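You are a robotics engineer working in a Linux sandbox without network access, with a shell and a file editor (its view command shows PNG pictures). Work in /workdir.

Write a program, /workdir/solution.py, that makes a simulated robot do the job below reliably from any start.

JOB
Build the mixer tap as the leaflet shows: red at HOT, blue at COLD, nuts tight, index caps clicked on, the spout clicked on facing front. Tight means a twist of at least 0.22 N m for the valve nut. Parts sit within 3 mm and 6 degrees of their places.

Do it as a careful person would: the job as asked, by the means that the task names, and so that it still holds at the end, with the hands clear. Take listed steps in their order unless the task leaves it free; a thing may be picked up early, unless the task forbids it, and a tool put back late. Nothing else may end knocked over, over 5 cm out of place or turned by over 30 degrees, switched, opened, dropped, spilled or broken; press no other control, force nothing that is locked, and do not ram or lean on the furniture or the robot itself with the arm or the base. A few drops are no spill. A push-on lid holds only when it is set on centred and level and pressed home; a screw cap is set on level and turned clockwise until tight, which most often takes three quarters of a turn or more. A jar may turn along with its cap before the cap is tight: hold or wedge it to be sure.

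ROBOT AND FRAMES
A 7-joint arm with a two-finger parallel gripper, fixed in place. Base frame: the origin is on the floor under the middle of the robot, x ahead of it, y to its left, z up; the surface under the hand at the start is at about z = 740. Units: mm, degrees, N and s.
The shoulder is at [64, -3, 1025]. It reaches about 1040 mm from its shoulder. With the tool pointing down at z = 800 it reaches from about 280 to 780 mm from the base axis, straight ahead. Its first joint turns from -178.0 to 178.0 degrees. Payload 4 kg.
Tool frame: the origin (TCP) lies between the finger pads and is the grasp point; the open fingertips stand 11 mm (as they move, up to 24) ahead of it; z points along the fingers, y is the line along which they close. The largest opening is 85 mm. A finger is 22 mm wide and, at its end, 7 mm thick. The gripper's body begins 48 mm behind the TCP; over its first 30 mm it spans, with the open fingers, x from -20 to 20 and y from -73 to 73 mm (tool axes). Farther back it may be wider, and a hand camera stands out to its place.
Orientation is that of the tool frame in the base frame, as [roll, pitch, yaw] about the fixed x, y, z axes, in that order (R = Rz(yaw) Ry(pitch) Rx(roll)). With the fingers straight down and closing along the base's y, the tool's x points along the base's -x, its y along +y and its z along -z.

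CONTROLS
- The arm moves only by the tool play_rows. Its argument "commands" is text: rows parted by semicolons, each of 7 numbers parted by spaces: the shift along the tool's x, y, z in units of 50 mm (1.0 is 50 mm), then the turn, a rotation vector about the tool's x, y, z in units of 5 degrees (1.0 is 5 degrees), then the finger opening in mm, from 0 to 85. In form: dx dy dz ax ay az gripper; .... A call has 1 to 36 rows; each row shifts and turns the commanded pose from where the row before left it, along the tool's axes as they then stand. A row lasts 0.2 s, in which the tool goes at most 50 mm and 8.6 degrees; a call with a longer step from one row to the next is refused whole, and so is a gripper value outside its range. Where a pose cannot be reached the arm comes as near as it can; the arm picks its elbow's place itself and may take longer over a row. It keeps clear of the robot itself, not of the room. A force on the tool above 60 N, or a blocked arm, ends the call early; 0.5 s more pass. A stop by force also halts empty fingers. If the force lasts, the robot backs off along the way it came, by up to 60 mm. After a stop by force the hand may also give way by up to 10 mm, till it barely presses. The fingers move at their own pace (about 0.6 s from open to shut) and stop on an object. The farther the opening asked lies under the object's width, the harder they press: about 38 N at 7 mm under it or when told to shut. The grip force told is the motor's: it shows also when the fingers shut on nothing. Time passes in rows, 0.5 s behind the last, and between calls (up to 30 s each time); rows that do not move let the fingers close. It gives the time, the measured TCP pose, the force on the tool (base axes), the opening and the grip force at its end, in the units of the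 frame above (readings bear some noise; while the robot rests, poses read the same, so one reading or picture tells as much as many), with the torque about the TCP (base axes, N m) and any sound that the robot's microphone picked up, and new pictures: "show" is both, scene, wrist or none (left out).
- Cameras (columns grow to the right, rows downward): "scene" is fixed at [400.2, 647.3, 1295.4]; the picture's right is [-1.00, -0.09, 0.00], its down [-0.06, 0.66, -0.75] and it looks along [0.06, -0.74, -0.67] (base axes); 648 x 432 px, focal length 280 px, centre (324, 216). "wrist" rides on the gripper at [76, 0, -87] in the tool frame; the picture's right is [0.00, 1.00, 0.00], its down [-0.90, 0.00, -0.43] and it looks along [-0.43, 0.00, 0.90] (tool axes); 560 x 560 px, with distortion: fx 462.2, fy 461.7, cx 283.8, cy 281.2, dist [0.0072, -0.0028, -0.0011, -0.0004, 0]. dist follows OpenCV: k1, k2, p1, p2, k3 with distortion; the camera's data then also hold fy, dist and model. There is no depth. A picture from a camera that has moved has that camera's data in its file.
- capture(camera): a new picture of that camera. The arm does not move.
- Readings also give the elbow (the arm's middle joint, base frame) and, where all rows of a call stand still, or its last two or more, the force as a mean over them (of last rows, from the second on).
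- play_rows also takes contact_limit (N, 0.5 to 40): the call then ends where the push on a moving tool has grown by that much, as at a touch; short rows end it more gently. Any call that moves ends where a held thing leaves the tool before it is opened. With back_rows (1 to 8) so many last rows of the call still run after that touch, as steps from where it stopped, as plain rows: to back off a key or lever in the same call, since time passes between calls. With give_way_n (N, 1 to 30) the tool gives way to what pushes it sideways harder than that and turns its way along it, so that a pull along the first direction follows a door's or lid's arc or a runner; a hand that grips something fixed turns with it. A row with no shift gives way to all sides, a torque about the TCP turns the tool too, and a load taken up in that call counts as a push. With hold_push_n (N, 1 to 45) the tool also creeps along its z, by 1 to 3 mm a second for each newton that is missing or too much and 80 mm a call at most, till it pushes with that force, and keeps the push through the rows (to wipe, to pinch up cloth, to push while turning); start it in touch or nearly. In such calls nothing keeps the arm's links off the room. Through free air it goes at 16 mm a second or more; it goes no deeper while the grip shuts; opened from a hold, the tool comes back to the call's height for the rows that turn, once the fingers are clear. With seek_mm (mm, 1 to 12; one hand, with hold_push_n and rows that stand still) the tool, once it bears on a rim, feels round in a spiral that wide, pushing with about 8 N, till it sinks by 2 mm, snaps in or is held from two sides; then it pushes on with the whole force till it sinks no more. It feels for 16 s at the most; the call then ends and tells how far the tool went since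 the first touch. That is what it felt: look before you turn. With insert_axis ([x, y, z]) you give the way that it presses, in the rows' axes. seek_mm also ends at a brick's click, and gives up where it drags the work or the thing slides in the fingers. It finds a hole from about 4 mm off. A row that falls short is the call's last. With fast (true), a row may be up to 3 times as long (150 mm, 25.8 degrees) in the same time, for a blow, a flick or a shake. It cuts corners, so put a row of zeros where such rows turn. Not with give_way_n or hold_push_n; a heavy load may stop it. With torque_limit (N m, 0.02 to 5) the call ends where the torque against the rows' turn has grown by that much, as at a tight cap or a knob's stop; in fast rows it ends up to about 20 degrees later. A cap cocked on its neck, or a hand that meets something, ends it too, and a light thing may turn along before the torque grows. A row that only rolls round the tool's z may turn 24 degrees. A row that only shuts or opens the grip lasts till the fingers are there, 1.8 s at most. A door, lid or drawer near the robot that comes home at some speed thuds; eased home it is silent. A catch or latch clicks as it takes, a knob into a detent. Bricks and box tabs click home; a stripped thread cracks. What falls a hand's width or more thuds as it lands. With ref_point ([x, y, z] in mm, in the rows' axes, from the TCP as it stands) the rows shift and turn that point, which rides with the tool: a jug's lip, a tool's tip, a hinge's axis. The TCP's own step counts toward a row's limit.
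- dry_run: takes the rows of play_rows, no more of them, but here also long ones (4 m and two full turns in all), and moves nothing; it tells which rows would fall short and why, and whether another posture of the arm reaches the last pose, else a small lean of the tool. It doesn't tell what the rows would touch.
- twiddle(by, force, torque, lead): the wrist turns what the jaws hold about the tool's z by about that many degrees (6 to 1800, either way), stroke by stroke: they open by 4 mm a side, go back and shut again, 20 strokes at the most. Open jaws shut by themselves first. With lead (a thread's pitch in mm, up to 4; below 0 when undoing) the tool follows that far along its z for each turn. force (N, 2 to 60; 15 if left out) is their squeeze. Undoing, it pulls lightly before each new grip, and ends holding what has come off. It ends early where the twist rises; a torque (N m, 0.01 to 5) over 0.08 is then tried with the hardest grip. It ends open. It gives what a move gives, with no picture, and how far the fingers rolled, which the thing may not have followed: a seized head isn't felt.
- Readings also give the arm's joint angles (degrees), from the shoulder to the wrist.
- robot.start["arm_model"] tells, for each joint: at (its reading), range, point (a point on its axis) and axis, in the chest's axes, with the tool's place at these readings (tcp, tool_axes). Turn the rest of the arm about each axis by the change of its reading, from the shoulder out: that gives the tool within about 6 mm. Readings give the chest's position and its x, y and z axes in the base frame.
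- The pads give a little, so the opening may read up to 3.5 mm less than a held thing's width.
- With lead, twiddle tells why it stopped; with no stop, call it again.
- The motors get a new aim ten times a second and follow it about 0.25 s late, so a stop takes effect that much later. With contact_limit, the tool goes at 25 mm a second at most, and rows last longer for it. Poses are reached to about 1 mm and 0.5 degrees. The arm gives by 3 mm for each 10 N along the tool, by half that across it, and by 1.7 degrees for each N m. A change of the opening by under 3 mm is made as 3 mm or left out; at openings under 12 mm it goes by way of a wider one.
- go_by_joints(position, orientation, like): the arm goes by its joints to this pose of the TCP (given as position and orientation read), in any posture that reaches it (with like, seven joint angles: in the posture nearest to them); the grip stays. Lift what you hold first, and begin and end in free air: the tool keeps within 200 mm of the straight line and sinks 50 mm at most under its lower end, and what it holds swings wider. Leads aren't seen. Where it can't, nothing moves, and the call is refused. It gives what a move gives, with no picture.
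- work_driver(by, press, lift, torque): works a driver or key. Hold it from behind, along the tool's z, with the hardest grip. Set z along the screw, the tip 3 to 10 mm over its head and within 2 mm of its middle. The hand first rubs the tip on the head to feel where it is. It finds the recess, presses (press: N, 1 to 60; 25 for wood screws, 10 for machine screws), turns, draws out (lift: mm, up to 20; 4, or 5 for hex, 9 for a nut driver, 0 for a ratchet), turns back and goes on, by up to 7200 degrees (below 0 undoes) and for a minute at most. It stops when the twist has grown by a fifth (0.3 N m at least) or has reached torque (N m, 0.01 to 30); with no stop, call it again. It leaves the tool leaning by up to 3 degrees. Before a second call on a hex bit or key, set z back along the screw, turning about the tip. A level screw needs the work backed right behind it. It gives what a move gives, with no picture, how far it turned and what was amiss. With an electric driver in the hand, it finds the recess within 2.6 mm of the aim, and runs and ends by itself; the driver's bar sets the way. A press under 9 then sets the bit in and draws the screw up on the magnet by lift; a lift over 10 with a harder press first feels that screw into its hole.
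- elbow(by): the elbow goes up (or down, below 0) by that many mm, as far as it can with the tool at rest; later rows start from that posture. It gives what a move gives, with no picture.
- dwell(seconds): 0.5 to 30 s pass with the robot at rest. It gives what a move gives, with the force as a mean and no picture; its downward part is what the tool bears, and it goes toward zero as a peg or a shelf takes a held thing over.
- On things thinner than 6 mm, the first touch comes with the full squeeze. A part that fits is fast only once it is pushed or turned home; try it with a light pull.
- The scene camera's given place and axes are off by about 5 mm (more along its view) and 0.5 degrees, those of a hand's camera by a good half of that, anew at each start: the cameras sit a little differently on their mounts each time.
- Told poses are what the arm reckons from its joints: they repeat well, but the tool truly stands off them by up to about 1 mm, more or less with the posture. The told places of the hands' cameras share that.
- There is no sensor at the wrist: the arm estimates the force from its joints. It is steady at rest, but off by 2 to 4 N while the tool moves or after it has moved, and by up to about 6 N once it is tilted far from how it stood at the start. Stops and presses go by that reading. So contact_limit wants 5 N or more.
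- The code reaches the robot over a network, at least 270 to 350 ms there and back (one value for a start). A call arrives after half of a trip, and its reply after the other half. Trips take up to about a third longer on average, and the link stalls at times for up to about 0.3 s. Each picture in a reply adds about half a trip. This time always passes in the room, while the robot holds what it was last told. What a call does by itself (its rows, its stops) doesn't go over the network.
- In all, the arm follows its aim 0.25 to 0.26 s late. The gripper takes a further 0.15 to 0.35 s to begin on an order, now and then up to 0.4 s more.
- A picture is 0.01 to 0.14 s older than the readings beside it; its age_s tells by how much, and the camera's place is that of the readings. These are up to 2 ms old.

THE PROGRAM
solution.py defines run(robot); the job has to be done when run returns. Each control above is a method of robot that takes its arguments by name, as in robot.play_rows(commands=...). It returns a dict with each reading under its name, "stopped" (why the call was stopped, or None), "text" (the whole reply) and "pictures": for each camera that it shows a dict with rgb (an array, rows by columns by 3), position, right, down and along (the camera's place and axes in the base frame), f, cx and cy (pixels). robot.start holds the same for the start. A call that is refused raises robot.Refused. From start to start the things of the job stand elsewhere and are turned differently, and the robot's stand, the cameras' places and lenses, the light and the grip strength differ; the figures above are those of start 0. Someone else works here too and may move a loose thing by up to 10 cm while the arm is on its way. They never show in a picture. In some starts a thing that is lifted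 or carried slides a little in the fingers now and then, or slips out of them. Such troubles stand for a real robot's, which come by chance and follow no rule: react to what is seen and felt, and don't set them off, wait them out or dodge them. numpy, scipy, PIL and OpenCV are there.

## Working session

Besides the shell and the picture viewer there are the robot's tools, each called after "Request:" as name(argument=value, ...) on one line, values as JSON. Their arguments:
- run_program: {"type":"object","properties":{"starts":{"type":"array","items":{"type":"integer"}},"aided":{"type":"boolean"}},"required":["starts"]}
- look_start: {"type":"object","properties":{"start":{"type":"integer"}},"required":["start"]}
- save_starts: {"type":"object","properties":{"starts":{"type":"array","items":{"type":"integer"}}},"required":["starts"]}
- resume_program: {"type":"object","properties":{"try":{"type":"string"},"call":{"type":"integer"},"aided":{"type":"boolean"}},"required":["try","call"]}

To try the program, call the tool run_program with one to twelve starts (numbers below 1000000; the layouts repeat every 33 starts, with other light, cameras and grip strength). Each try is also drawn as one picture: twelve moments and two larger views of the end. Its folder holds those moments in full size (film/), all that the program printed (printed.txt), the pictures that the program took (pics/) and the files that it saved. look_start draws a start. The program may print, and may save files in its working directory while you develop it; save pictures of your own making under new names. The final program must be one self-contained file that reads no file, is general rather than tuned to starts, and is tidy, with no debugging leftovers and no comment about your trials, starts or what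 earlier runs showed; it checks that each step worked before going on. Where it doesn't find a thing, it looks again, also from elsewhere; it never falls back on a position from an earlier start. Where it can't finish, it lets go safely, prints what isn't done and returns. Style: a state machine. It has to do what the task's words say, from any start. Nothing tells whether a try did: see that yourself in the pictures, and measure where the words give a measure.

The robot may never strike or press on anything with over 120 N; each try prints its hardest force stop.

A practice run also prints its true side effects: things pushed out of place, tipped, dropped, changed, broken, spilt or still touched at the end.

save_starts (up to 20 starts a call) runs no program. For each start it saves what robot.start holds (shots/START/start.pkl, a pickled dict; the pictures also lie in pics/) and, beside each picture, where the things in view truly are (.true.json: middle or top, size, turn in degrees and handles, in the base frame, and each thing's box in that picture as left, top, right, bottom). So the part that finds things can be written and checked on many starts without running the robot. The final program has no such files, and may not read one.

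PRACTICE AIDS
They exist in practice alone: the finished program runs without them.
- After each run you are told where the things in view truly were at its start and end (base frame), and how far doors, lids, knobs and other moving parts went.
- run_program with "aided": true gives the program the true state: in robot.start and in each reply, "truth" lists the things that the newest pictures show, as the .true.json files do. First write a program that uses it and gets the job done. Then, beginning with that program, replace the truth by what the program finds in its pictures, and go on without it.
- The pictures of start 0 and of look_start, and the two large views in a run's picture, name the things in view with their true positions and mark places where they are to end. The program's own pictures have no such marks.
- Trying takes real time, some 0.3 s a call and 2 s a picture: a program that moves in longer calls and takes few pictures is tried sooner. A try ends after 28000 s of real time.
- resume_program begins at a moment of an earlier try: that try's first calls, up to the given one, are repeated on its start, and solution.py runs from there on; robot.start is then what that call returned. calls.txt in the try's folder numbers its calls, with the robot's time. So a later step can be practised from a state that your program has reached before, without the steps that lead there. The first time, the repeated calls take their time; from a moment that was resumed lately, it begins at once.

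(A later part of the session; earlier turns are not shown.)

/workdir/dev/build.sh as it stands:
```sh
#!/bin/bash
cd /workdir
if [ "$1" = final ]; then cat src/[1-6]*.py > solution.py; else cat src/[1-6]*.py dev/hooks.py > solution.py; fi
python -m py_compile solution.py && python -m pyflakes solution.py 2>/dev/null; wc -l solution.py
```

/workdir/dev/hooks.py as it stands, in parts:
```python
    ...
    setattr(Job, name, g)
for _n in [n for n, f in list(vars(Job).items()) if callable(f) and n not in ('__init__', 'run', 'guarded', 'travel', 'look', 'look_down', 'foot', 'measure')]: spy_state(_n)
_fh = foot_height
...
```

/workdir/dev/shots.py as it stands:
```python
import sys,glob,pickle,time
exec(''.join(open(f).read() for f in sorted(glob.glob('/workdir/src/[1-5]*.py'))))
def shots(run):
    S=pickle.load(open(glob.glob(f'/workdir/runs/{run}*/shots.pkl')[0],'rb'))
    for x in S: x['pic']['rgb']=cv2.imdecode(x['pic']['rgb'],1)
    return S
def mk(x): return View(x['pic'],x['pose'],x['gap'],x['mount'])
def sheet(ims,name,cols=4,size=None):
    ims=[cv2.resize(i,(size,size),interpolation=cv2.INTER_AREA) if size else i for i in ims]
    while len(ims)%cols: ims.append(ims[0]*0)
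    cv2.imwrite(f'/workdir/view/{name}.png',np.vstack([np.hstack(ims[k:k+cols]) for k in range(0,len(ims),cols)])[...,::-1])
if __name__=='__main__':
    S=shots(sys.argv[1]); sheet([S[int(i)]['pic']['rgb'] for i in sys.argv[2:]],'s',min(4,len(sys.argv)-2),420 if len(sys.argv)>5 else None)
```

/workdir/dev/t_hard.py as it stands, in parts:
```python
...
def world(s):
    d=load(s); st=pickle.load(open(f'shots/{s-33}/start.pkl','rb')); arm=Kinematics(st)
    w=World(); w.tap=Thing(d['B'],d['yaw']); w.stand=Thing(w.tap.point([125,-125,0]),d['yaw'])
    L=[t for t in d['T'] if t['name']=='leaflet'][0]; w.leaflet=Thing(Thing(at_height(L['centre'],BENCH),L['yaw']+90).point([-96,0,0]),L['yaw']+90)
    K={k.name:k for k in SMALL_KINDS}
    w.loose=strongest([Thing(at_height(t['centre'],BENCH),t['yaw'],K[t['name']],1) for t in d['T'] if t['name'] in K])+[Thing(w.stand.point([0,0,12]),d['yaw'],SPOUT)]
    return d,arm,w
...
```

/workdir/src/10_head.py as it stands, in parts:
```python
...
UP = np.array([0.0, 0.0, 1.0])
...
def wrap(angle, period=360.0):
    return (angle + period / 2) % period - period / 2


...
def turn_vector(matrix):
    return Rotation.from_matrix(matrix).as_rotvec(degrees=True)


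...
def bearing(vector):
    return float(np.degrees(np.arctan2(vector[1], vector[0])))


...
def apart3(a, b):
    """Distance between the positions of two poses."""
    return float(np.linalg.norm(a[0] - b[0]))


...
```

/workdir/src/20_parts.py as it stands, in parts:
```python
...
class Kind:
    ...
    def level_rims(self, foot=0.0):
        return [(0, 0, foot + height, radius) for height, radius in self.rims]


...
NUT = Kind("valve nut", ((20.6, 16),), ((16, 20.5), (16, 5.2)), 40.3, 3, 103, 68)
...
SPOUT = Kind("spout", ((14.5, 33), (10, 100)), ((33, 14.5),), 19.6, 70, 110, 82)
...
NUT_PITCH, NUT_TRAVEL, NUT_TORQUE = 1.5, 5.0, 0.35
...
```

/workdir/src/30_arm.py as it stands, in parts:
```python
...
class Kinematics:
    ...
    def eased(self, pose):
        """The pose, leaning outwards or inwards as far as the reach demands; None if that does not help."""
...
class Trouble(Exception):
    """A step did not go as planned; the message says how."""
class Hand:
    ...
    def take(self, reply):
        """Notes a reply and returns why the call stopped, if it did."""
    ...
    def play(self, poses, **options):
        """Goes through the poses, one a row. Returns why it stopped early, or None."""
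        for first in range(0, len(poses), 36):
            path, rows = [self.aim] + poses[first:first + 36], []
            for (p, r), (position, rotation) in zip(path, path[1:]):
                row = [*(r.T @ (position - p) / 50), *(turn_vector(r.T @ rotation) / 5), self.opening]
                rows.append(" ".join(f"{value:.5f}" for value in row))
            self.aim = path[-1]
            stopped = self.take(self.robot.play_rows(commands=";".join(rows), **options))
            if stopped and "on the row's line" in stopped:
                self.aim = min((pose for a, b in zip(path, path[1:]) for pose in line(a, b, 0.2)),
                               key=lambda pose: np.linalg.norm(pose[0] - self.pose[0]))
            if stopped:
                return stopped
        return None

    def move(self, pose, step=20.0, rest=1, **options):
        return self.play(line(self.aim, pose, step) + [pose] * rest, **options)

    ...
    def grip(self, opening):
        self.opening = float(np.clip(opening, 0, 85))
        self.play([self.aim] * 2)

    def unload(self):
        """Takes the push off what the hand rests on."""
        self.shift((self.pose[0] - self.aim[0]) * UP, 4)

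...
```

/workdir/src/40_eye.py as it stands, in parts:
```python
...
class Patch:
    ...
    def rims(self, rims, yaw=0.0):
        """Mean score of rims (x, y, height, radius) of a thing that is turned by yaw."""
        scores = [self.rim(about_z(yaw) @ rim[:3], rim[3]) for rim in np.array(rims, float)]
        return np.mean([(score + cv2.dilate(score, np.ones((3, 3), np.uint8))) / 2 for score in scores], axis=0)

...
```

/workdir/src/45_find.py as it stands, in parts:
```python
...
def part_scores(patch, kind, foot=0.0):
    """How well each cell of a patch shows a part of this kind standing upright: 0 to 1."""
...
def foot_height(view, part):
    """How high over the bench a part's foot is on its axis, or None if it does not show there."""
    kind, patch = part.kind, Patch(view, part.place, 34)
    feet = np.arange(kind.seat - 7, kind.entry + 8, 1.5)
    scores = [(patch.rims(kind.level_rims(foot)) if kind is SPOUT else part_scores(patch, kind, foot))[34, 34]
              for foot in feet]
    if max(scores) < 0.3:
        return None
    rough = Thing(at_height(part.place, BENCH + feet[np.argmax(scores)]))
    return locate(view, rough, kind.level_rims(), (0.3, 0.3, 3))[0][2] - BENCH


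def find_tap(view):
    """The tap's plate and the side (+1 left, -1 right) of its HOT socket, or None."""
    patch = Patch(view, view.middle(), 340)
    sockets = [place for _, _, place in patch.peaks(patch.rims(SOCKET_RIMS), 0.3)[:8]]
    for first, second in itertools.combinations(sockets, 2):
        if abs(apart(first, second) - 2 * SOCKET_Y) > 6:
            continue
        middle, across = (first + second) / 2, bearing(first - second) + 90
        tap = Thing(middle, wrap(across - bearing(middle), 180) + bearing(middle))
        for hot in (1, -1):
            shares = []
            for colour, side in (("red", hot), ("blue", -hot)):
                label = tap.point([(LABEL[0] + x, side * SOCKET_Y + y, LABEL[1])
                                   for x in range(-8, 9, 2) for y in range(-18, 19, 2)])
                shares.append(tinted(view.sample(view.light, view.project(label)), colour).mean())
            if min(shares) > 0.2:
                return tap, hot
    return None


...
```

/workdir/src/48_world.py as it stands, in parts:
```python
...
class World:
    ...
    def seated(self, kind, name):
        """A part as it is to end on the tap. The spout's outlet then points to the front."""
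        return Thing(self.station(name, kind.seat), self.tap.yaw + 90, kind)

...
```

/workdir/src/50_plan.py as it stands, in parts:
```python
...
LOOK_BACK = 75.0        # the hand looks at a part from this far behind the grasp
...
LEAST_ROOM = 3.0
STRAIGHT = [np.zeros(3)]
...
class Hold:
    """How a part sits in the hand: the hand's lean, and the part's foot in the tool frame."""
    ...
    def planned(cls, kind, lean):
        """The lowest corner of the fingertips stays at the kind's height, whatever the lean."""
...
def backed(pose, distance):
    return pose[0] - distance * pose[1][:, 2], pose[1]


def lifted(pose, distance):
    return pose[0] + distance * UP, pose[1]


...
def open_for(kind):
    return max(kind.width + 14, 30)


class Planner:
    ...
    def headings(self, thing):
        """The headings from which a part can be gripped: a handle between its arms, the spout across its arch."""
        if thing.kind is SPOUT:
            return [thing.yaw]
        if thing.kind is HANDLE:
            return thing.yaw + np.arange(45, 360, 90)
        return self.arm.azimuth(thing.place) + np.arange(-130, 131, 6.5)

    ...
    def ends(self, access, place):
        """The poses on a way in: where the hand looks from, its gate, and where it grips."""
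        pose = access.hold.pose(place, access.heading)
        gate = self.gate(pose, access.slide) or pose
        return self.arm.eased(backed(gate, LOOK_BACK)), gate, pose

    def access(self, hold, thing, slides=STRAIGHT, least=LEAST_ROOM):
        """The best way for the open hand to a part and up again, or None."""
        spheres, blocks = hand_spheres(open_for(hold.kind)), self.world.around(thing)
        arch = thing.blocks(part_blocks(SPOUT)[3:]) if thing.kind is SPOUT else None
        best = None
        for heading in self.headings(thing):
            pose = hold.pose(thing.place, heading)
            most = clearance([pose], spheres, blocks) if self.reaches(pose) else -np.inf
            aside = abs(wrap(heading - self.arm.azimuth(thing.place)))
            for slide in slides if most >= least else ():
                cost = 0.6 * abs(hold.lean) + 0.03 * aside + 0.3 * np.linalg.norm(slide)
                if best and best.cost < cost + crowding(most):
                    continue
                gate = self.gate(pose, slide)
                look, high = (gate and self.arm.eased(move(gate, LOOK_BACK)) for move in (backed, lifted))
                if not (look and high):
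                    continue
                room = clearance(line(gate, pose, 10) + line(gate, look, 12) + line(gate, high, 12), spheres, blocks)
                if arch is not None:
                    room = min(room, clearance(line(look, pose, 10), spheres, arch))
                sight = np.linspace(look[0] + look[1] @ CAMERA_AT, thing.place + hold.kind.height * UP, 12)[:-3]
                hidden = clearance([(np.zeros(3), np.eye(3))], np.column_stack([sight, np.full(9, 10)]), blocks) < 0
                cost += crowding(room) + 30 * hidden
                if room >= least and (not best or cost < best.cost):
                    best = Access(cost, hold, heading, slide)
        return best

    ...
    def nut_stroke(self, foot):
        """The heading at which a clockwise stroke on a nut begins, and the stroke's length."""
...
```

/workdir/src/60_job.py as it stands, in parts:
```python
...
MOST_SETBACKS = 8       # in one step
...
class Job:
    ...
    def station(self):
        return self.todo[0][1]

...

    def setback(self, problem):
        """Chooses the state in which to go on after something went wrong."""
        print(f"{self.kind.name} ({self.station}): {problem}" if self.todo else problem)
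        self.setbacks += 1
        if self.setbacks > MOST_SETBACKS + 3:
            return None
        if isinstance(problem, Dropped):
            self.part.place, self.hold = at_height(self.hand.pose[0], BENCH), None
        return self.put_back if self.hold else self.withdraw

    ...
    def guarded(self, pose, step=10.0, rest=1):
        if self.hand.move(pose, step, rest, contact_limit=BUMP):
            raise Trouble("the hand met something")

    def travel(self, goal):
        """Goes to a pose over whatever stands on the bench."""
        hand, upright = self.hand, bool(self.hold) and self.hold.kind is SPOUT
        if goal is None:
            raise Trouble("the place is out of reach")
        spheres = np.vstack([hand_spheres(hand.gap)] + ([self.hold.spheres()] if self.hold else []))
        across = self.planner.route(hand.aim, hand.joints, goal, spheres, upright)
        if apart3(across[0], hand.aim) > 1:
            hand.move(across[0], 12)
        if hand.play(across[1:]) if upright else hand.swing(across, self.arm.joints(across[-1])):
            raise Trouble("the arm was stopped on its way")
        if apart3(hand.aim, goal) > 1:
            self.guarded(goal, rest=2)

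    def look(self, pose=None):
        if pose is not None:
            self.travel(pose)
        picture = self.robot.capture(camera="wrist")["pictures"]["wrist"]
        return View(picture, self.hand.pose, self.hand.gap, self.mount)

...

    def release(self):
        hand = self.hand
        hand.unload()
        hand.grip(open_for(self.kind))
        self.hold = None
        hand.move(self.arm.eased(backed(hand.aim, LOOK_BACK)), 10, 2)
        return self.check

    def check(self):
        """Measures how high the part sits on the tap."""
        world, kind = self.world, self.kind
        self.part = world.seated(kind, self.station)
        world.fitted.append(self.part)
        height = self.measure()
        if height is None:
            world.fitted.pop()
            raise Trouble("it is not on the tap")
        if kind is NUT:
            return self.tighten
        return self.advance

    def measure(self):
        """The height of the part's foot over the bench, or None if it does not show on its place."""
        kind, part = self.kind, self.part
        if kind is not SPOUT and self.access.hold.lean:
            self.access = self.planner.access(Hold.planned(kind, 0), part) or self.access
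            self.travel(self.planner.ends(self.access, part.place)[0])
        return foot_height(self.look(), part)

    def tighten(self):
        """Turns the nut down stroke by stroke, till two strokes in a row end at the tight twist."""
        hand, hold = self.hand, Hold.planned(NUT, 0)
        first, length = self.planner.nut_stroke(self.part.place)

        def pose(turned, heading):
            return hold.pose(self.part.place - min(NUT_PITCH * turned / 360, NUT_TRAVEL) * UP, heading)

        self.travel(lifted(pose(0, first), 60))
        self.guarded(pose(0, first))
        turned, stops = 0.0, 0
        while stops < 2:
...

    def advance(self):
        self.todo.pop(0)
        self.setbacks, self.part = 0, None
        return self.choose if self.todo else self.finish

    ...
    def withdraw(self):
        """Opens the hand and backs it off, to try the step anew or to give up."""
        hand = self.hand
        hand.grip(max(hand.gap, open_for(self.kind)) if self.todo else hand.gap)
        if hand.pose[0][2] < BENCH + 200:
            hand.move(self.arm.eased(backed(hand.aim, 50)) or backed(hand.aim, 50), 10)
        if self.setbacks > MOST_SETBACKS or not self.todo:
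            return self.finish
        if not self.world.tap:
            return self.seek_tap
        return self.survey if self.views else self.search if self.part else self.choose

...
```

View /workdir/view/s.png

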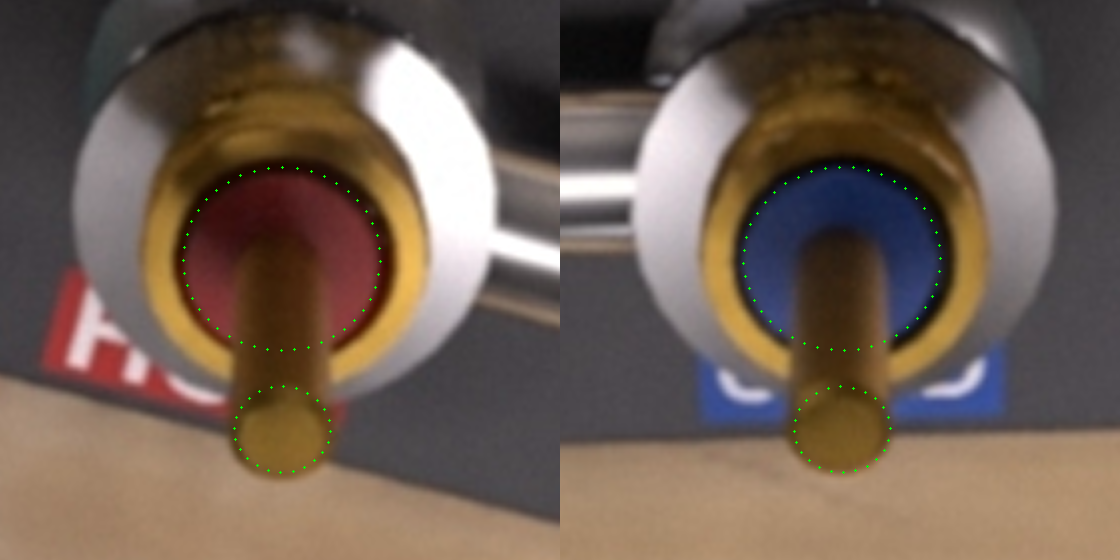

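```bash
cd /workdir; python - <<'EOF'
p='/workdir/src/45_find.py'; s=open(p).read()
a=s.index('    feet = np.arange(kind.seat - 7'); b=s.index('def find_tap(')
s=s[:a]+'''    feet = np.arange(kind.seat - 9, kind.entry + 8, 1.0)
    scores = np.array([(patch.rims(kind.level_rims(foot)) if kind is SPOUT else part_scores(patch, kind, foot))[34, 34]
                       for foot in feet])
    near = np.abs(feet - feet[scores.argmax()]) <= 4
    weights = near * np.maximum(scores - 0.8 * scores.max(), 0)
    return float(np.average(feet, weights=weights)) if scores.max() > 0.3 else None


'''+s[b:]
open(p,'w').write(s)

p='/workdir/src/30_arm.py'; s=open(p).read()
s=s.replace('''            self.aim = path[-1]
            stopped = self.take(self.robot.play_rows(commands=";".join(rows), **options))
''','''            reply = self.robot.play_rows(commands=";".join(rows), **options)
            self.aim = path[-1]
            stopped = self.take(reply)
''')
s=s.replace('''    def unload(self):''','''    def correct(self, pose):
        """Goes to a pose nearby, counted from where the tool really is."""
        self.aim = self.pose
        self.move(pose, 6)

    def unload(self):''')
open(p,'w').write(s)

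p='/workdir/src/60_job.py'; s=open(p).read()
a=s.index('    def release(self)'); b=s.index('    def advance(')
s=s[:a]+'''    def release(self):
        hand = self.hand
        hand.unload()
        hand.grip(open_for(self.kind))
        self.hold, self.part = None, self.world.seated(self.kind, self.station)
        self.world.fitted.append(self.part)
        hand.move(self.arm.eased(backed(hand.aim, LOOK_BACK)), 10, 2)
        return self.check

    def check(self):
        """Looks whether the part sits on its seat. One that hangs above it is gripped and fitted anew."""
        height = self.measure()
        if height is not None and height < self.kind.seat + 3:
            return self.tighten if self.kind is NUT else self.advance
        self.world.fitted.remove(self.part)
        if height is None:
            raise Trouble("it is not on the tap")
        self.count_setback(f"it sits {height - self.kind.seat:.0f} mm too high")
        self.part.place = self.world.station(self.station, height)
        return self.grasp

    def measure(self):
        """The height of the part's foot on the tap, from up to three sides; None if it does not show there."""
        kind, part, tried = self.kind, self.part, []
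        self.hand.grip(open_for(kind))
        for _ in range(3):
            access = self.planner.access(Hold.planned(kind, self.access.hold.lean * (kind is SPOUT)), part, shun=tried)
            if not access:
                break
            self.access = access
            height = foot_height(self.look(self.planner.ends(access, part.place)[0]), part)
            if height is not None:
                return height
            tried.append(access.heading)
        return None

    def tighten(self):
        """Turns the nut down stroke by stroke, till two strokes in a row end at the tight twist."""
        hand, hold = self.hand, Hold.planned(NUT, 0)
        first, length = self.planner.nut_stroke(self.part.place)

        def pose(turned, heading):
            return hold.pose(self.part.place - min(NUT_PITCH * turned / 360, NUT_TRAVEL) * UP, heading)

        self.travel(lifted(pose(0, first), 60))
        self.guarded(pose(0, first))
        turned, stops = 0.0, 0
        while stops < 2:
            hand.grip(0)
            if abs(hand.gap - NUT.width) > 2.5 or turned > 2500:
                raise Trouble("it does not screw down")
            stopped = hand.play([pose(turned + angle, first - angle) for angle in range(15, length + 1, 15)],
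                                torque_limit=NUT_TORQUE)
            stroke = wrap(first - length / 2 - bearing(hand.aim[1][:, 0])) + length / 2
            turned += stroke
            stops = 0 if not stopped else stops + 1 if stroke < 45 else 1
            hand.grip(open_for(NUT))
            hand.correct(pose(turned, first - stroke))
            if stops < 2:
                hand.play([pose(turned, first - angle) for angle in np.linspace(stroke, 0, int(stroke / 20) + 2)[1:]])
        hand.move(lifted(hand.aim, LOOK_BACK), 10, 2)
        height = foot_height(self.look(), self.part)
        if height is None or height > NUT.seat - NUT_TRAVEL / 2:
            raise Trouble("it is stiff, but not down")
        return self.advance

'''+s[b:]
s=s.replace('''        print(f"{self.kind.name} ({self.station}): {problem}" if self.todo else problem)
        self.setbacks += 1
        if self.setbacks > MOST_SETBACKS + 3:''','''        self.count_setback(problem)
        if self.setbacks > MOST_SETBACKS + 3:''')
s=s.replace('''    def setback(self, problem):''','''    def count_setback(self, problem):
        print(f"{self.kind.name} ({self.station}): {problem}" if self.todo else problem)
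        self.setbacks += 1

    def setback(self, problem):''')
s=s.replace('''        return self.survey if self.views else self.search if self.part else self.choose''',
'''        if self.part in self.world.fitted:
            return self.check
        return self.survey if self.views else self.search if self.part else self.choose''')
s=s.replace('''        if goal is None:
            raise Trouble("the place is out of reach")
''','''        if goal is None:
            raise Trouble("the place is out of reach")
        if apart3(hand.aim, goal) < 3 and np.linalg.norm(turn_vector(hand.aim[1].T @ goal[1])) < 2:
            return
''')
open(p,'w').write(s)

p='/workdir/src/50_plan.py'; s=open(p).read()
s=s.replace('''slides=STRAIGHT, least=LEAST_ROOM):
        """The best way for the open hand to a part and up again, or None."""''','''slides=STRAIGHT, shun=()):
        """The best way for the open hand to a part and up again, or None. It shuns the given headings."""''')
s=s.replace("most >= least","most >= LEAST_ROOM").replace("room >= least and","room >= LEAST_ROOM and")
s=s.replace('''                cost = 0.6 * abs(hold.lean) + 0.03 * aside + 0.3 * np.linalg.norm(slide)
''','''                cost = 0.6 * abs(hold.lean) + 0.03 * aside + 0.3 * np.linalg.norm(slide)
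                cost += sum(40 for other in shun if abs(wrap(heading - other)) < 50)
''')
open(p,'w').write(s)
p='/workdir/dev/hooks.py'; s=open(p).read()
s=s.replace("'foot', 'measure')","'foot', 'measure', 'count_setback')")
open(p,'w').write(s)
EOF
dev/build.sh
```

```text
1392 solution.py
```

Request:
run_program(starts=[66,67], aided=true)

```text
start 66: the program ran to its end; ended at 1209 s after 593 calls; force stops 0; side effects: none; picture: runs/020_start66/film.png
truly, at the start (base frame, mm): red valve middle [458.0, 119.0, 771.0], turned -128.0 degrees; valve shroud middle [424.0, 226.0, 753.0], turned 11.0 degrees; cross handle middle [429.0, 372.0, 750.0], turned 91.0 degrees; blue valve middle [471.0, -58.0, 771.0], turned -66.0 degrees; valve shroud middle [702.0, -152.0, 753.0], turned 119.0 degrees; cross handle middle [531.0, -302.0, 750.0], turned -68.0 degrees; bearing ring middle [502.0, 372.0, 744.0], turned 25.0 degrees; spout collar middle [677.0, -292.0, 747.0], turned 158.0 degrees; valve nut middle [706.0, 217.0, 748.0], turned -81.0 degrees; red index cap middle [593.0, 324.0, 747.0], turned 133.0 degrees; valve nut middle [625.0, -183.0, 748.0], turned -113.0 degrees; blue index cap middle [534.0, -125.0, 747.0], turned -47.0 degrees; swan neck spout middle [725.0, 4.0, 838.0], turned 180.0 degrees
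truly, at the end (base frame, mm): valve shroud middle [599.0, -19.0, 813.0], turned -50.0 degrees; cross handle middle [601.0, 160.0, 836.0], turned 90.0 degrees; valve shroud middle [601.0, 160.0, 813.0], turned 162.0 degrees; cross handle middle [600.0, -20.0, 836.0], turned -90.0 degrees; bearing ring middle [600.0, 70.0, 812.0], turned 38.0 degrees; spout collar middle [677.0, -292.0, 747.0], turned 158.0 degrees; red index cap middle [601.0, 160.0, 855.0], turned 119.0 degrees; blue index cap middle [600.0, -20.0, 855.0], turned 24.0 degrees; swan neck spout middle [725.0, 4.0, 838.0], turned 180.0 degrees
valve nut (hot): it does not screw down
valve shroud (cold): the fingers closed to 0 mm, not on it
bearing ring (middle): it is not on the tap
bearing ring (middle): it is nowhere in reach
bearing ring (middle): it is nowhere in reach
bearing ring (middle): it is nowhere in reach
bearing ring (middle): it is nowhere in reach
bearing ring (middle): it is nowhere in reach
bearing ring (middle): it is nowhere in reach
bearing ring (middle): it is nowhere in reach
bearing ring (middle): it is nowhere in reach
Not done: bearing ring (middle)
Not done: spout collar (middle)
Not done: spout (middle)
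calls 593 sim 1208.5 real 551

start 67: the program ran to its end; ended at 153 s after 68 calls; force stops 0; side effects: none; picture: runs/020_start67/film.png
truly, at the start (base frame, mm): red valve middle [698.0, 138.0, 771.0], turned 172.0 degrees; valve shroud middle [591.0, 397.0, 753.0], turned 133.0 degrees; cross handle middle [458.0, 226.0, 750.0], turned -1.0 degrees; blue valve middle [388.0, -235.0, 771.0], turned 62.0 degrees; valve shroud middle [405.0, 38.0, 753.0], turned -45.0 degrees; cross handle middle [793.0, -145.0, 750.0], turned -162.0 degrees; bearing ring middle [679.0, 302.0, 744.0], turned -103.0 degrees; spout collar middle [571.0, -317.0, 747.0], turned -82.0 degrees; valve nut middle [534.0, 228.0, 748.0], turned -67.0 degrees; red index cap middle [394.0, 218.0, 747.0], turned -73.0 degrees; valve nut middle [549.0, -179.0, 748.0], turned -113.0 degrees; blue index cap middle [473.0, -167.0, 747.0], turned 98.0 degrees; swan neck spout middle [675.0, -46.0, 838.0], turned 180.0 degrees
truly, at the end (base frame, mm): red valve middle [698.0, 138.0, 771.0], turned 172.0 degrees; valve shroud middle [591.0, 397.0, 753.0], turned 133.0 degrees; cross handle middle [458.0, 226.0, 750.0], turned -1.0 degrees; blue valve middle [388.0, -235.0, 771.0], turned 62.0 degrees; valve shroud middle [405.0, 38.0, 753.0], turned -45.0 degrees; cross handle middle [793.0, -145.0, 750.0], turned -162.0 degrees; bearing ring middle [679.0, 302.0, 744.0], turned -103.0 degrees; spout collar middle [571.0, -317.0, 747.0], turned -82.0 degrees; valve nut middle [534.0, 228.0, 748.0], turned -67.0 degrees; valve nut middle [549.0, -179.0, 748.0], turned -113.0 degrees; blue index cap middle [473.0, -167.0, 747.0], turned 98.0 degrees; swan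 neck spout middle [675.0, -46.0, 838.0], turned 180.0 degrees
The tap was not found.
Not done: red valve (hot)
Not done: blue valve (cold)
Not done: valve nut (hot)
Not done: valve nut (cold)
Not done: valve shroud (hot)
Not done: valve shroud (cold)
Not done: cross handle (hot)
Not done: cross handle (cold)
Not done: red index cap (hot)
Not done: blue index cap (cold)
Not done: bearing ring (middle)
Not done: spout collar (middle)
Not done: spout (middle)
calls 66 sim 151.9 real 50
```

```bash
cd /workdir; grep -E "^[A-Z]|INHAND|HEIGHT|stopped|heard" runs/020_start66/log.txt | grep -vE "^(CHOOSE|ADVANCE|RELEASE|CARRY|CHECK|APPROACH|FIT)" | cut -c1-210 | head -90; python dev/shots.py 020_start67 0 1 2 3 8 9 10 11
```

```text
SEEK_TAP red valve hot
SURVEY red valve hot
CALIBRATE red valve hot
GRASP red valve hot part [459.6, 120.3, 740.0] yaw 0 lean 0 head 17
   INHAND carry red valve [-2.1, 0.2, 0.4] tilt 0 gap 9.9
   INHAND fit red valve [-2.1, 0.4, -0.0] tilt 0 gap 9.9
   #50 play t112 {'contact_limit': 10.0} aim [600.8, 160.7, 882.5] at [601.3, 160.6, 846.8] [180.0, -0.1, 16.7] F [-0.6, -1.3, -0.1] T [0.1, -0.13, 0.14] g 9.9 q3 -1 stopped in row 23: TOUCH
   HEIGHT red valve 0.4
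GRASP blue valve cold part [472.6, -57.6, 740.0] yaw 0 lean 0 head -8
   INHAND carry blue valve [-1.4, -0.0, -0.0] tilt 0 gap 9.9
   INHAND fit blue valve [-1.6, -0.1, -0.5] tilt 0 gap 9.9
   #70 play t146 {'contact_limit': 10.0} aim [601.1, -19.3, 881.8] at [601.6, -19.6, 846.3] [-179.9, 0.0, -8.6] F [0.2, -2.0, 1.9] T [0.01, -0.13, 0.15] g 9.9 q3 1 stopped in row 22: TOUCH
   HEIGHT blue valve 1.0
GRASP valve nut hot part [625.8, -182.7, 740.0] yaw 0 lean 0 head -18
   INHAND carry valve nut [-0.9, -0.3, 0.0] tilt 0 gap 40.7
   INHAND fit valve nut [-1.1, -0.2, 0.5] tilt 0 gap 40.7
   #92 play t189 {'contact_limit': 10.0} aim [600.8, 160.7, 897.2] at [601.0, 160.3, 833.6] [-179.8, -0.2, 16.4] F [-1.2, -1.2, 0.8] T [0.1, -0.12, 0.09] g 40.7 q3 -0 stopped in row 36: TOUCH
   HEIGHT valve nut -0.9
TIGHTEN valve nut hot
SETBACK valve nut hot it does not screw down
WITHDRAW valve nut hot
   HEIGHT valve nut -3.6
TIGHTEN valve nut hot
   #145 play t319 {'torque_limit': 0.35} aim [600.8, 160.7, 831.7] at [600.1, 162.7, 831.3] [-179.5, -0.3, 95.3] F [-1.8, -1.8, 0.8] T [0.23, -0.07, -0.09] g 39.9 q3 -49 stopped in row 3: the torque grew by the
   #150 play t328 {'torque_limit': 0.35} aim [600.8, 160.7, 831.7] at [600.8, 161.3, 831.3] [-179.6, -0.2, 60.9] F [-2.0, 1.1, 1.3] T [0.04, -0.25, -0.01] g 40.3 q3 -18 stopped in row 4: the torque grew by the 
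   #155 play t336 {'torque_limit': 0.35} aim [600.8, 160.7, 831.5] at [600.1, 161.3, 830.6] [-179.9, 0.4, 90.3] F [-1.7, -2.3, 1.4] T [0.12, -0.21, 0.12] g 40.3 q3 -39 stopped in row 3: the torque grew by the a
   HEIGHT valve nut -4.7
GRASP valve nut cold part [707.2, 217.5, 740.0] yaw 0 lean 0 head 25
   INHAND carry valve nut [-1.2, 0.0, 0.4] tilt 0 gap 39.5
   INHAND fit valve nut [-1.5, -0.3, -0.3] tilt 0 gap 39.5
   #176 play t380 {'contact_limit': 10.0} aim [600.9, -19.3, 897.1] at [601.3, -20.4, 833.4] [179.9, 0.0, -15.1] F [-0.7, -1.9, 1.2] T [0.02, -0.08, 0.13] g 39.5 q3 0 stopped in row 36: TOUCH
   HEIGHT valve nut -0.9
TIGHTEN valve nut cold
   #205 play t452 {'torque_limit': 0.35} aim [600.8, -19.3, 830.2] at [615.7, -16.6, 830.0] [180.0, -2.1, 12.1] F [1.8, 0.2, 0.7] T [-0.07, -0.17, -0.09] g 38.0 q3 -5 stopped in row 6: the torque grew by the am
   #220 play t487 {'torque_limit': 0.35} aim [600.8, -19.3, 828.4] at [601.5, -23.2, 827.2] [180.0, -0.5, -66.5] F [-3.0, 1.2, 1.5] T [0.01, -0.03, 0.03] g 39.5 q3 15 stopped in row 12: the torque grew by the a
   #225 play t496 {'torque_limit': 0.35} aim [600.8, -19.3, 828.2] at [600.1, -19.0, 828.0] [-180.0, 0.3, 81.2] F [-0.6, 0.6, 2.1] T [-0.1, 0.21, 0.04] g 39.9 q3 -54 stopped in row 2: the torque grew by the amo
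   HEIGHT valve nut -4.5
GRASP valve shroud hot part [702.9, -150.9, 740.0] yaw 0 lean 0 head -13
   INHAND carry valve shroud [-0.7, -0.7, 0.0] tilt 0 gap 48.6
   INHAND fit valve shroud [-1.0, -0.7, 0.3] tilt 0 gap 48.6
   #248 play t548 {'contact_limit': 10.0} aim [600.9, 160.8, 828.7] at [601.1, 160.9, 828.7] [-180.0, 0.0, 29.4] F [-1.8, 0.0, 2.7] T [-0.12, -0.05, 0.0] g 48.6 q3 -1 stopped in row 5: TOUCH
   HEIGHT valve shroud -1.8
GRASP valve shroud cold part [424.8, 226.9, 740.0] yaw 0 lean 0 head 32
SETBACK valve shroud cold the fingers closed to 0 mm, not on it
WITHDRAW valve shroud cold
SEARCH valve shroud cold
GRASP valve shroud cold part [367.9, 199.4, 740.0] yaw 0 lean 0 head 33
   INHAND carry valve shroud [-2.2, -0.2, 0.5] tilt 0 gap 49.8
   INHAND fit valve shroud [-1.9, -0.1, 0.4] tilt 0 gap 49.8
   #298 play t646 {'contact_limit': 10.0} aim [601.1, -19.4, 828.9] at [601.1, -19.6, 829.1] [-180.0, 0.0, -28.1] F [-0.8, -0.6, 1.2] T [0.01, -0.11, 0.0] g 49.8 q3 1 stopped in row 4: TOUCH
   HEIGHT valve shroud 1.0
GRASP cross handle hot part [430.0, 373.3, 740.0] yaw 1 lean 0 head 46
   INHAND carry cross handle [-0.1, -0.2, -0.3] tilt 0 gap 32.7
   INHAND fit cross handle [-0.3, -0.1, -0.4] tilt 0 gap 32.7
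   #320 play t688 {'contact_limit': 10.0} aim [600.8, 160.7, 899.9] at [600.6, 160.2, 854.9] [179.9, -0.3, 44.8] F [-1.6, -1.2, 1.5] T [0.06, -0.1, 0.01] g 32.7 q3 -1 stopped in row 27: TOUCH
   HEIGHT cross handle 2.6
GRASP cross handle cold part [531.9, -301.4, 740.0] yaw 24 lean 0 head 339
   INHAND carry cross handle [0.3, -0.4, -0.1] tilt 0 gap 32.7
   INHAND fit cross handle [0.0, -0.2, 0.6] tilt 0 gap 32.7
   #341 play t729 {'contact_limit': 10.0} aim [600.8, -19.3, 899.9] at [600.3, -19.7, 853.8] [-179.8, 0.2, -44.8] F [-0.8, -1.8, 1.6] T [0.27, 0.08, -0.06] g 32.7 q3 1 stopped in row 27: TOUCH
   HEIGHT cross handle -0.1
GRASP red index cap hot part [593.5, 325.2, 740.0] yaw 0 lean 0 head 31
   INHAND carry red index cap [-1.2, -0.5, 0.6] tilt 0 gap 18.6
   INHAND fit red index cap [-1.1, -0.2, 0.5] tilt 0 gap 18.6
   #362 play t765 {'contact_limit': 10.0} aim [600.7, 160.7, 899.1] at [601.8, 160.1, 874.8] [180.0, -0.3, 16.6] F [3.6, -0.6, 0.9] T [0.03, 0.02, 0.04] g 18.6 q3 0 heard: snap | stopped in row 17: TOUCH
PRESS red index cap hot
   HEIGHT red index cap -2.3
GRASP blue index cap cold part [535.3, -125.3, 740.0] yaw 0 lean 0 head -73
   INHAND carry blue index cap [-0.2, -0.4, 0.8] tilt 0 gap 18.6
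   INHAND fit blue index cap [-0.4, 0.0, 0.0] tilt 1 gap 18.6
   #383 play t804 {'contact_limit': 10.0} aim [601.0, -19.3, 898.6] at [600.5, -19.8, 874.1] [180.0, 0.1, -2.2] F [-1.7, 0.5, -0.4] T [-0.19, 0.01, 0.03] g 18.6 q3 -1 heard: snap | stopped in row 17: TOUCH
PRESS blue index cap cold
   HEIGHT blue index cap -0.4
GRASP bearing ring middle part [503.3, 373.0, 740.0] yaw 0 lean 0 head 40
   INHAND carry bearing ring [-2.2, -0.2, 0.5] tilt 0 gap 33.8
   INHAND fit bearing ring [-1.8, -0.5, 0.0] tilt 0 gap 33.8
   #405 play t848 {'contact_limit': 10.0} aim [601.0, 70.9, 891.1] at [600.7, 71.3, 833.0] [-180.0, 0.1, 53.0] F [0.0, 0.7, -0.1] T [-0.06, 0.09, -0.01] g 33.8 q3 -2 stopped in row 34: TOUCH
   HEIGHT bearing ring None
   HEIGHT bearing ring None
   HEIGHT bearing ring None
SETBACK bearing ring middle it is not on the tap
WITHDRAW bearing ring middle
SEARCH bearing ring middle
SETBACK bearing ring middle it is nowhere in reach
WITHDRAW bearing ring middle
SEARCH bearing ring middle
SETBACK bearing ring middle it is nowhere in reach
WITHDRAW bearing ring middle
SEARCH bearing ring middle
SETBACK bearing ring middle it is nowhere in reach
```

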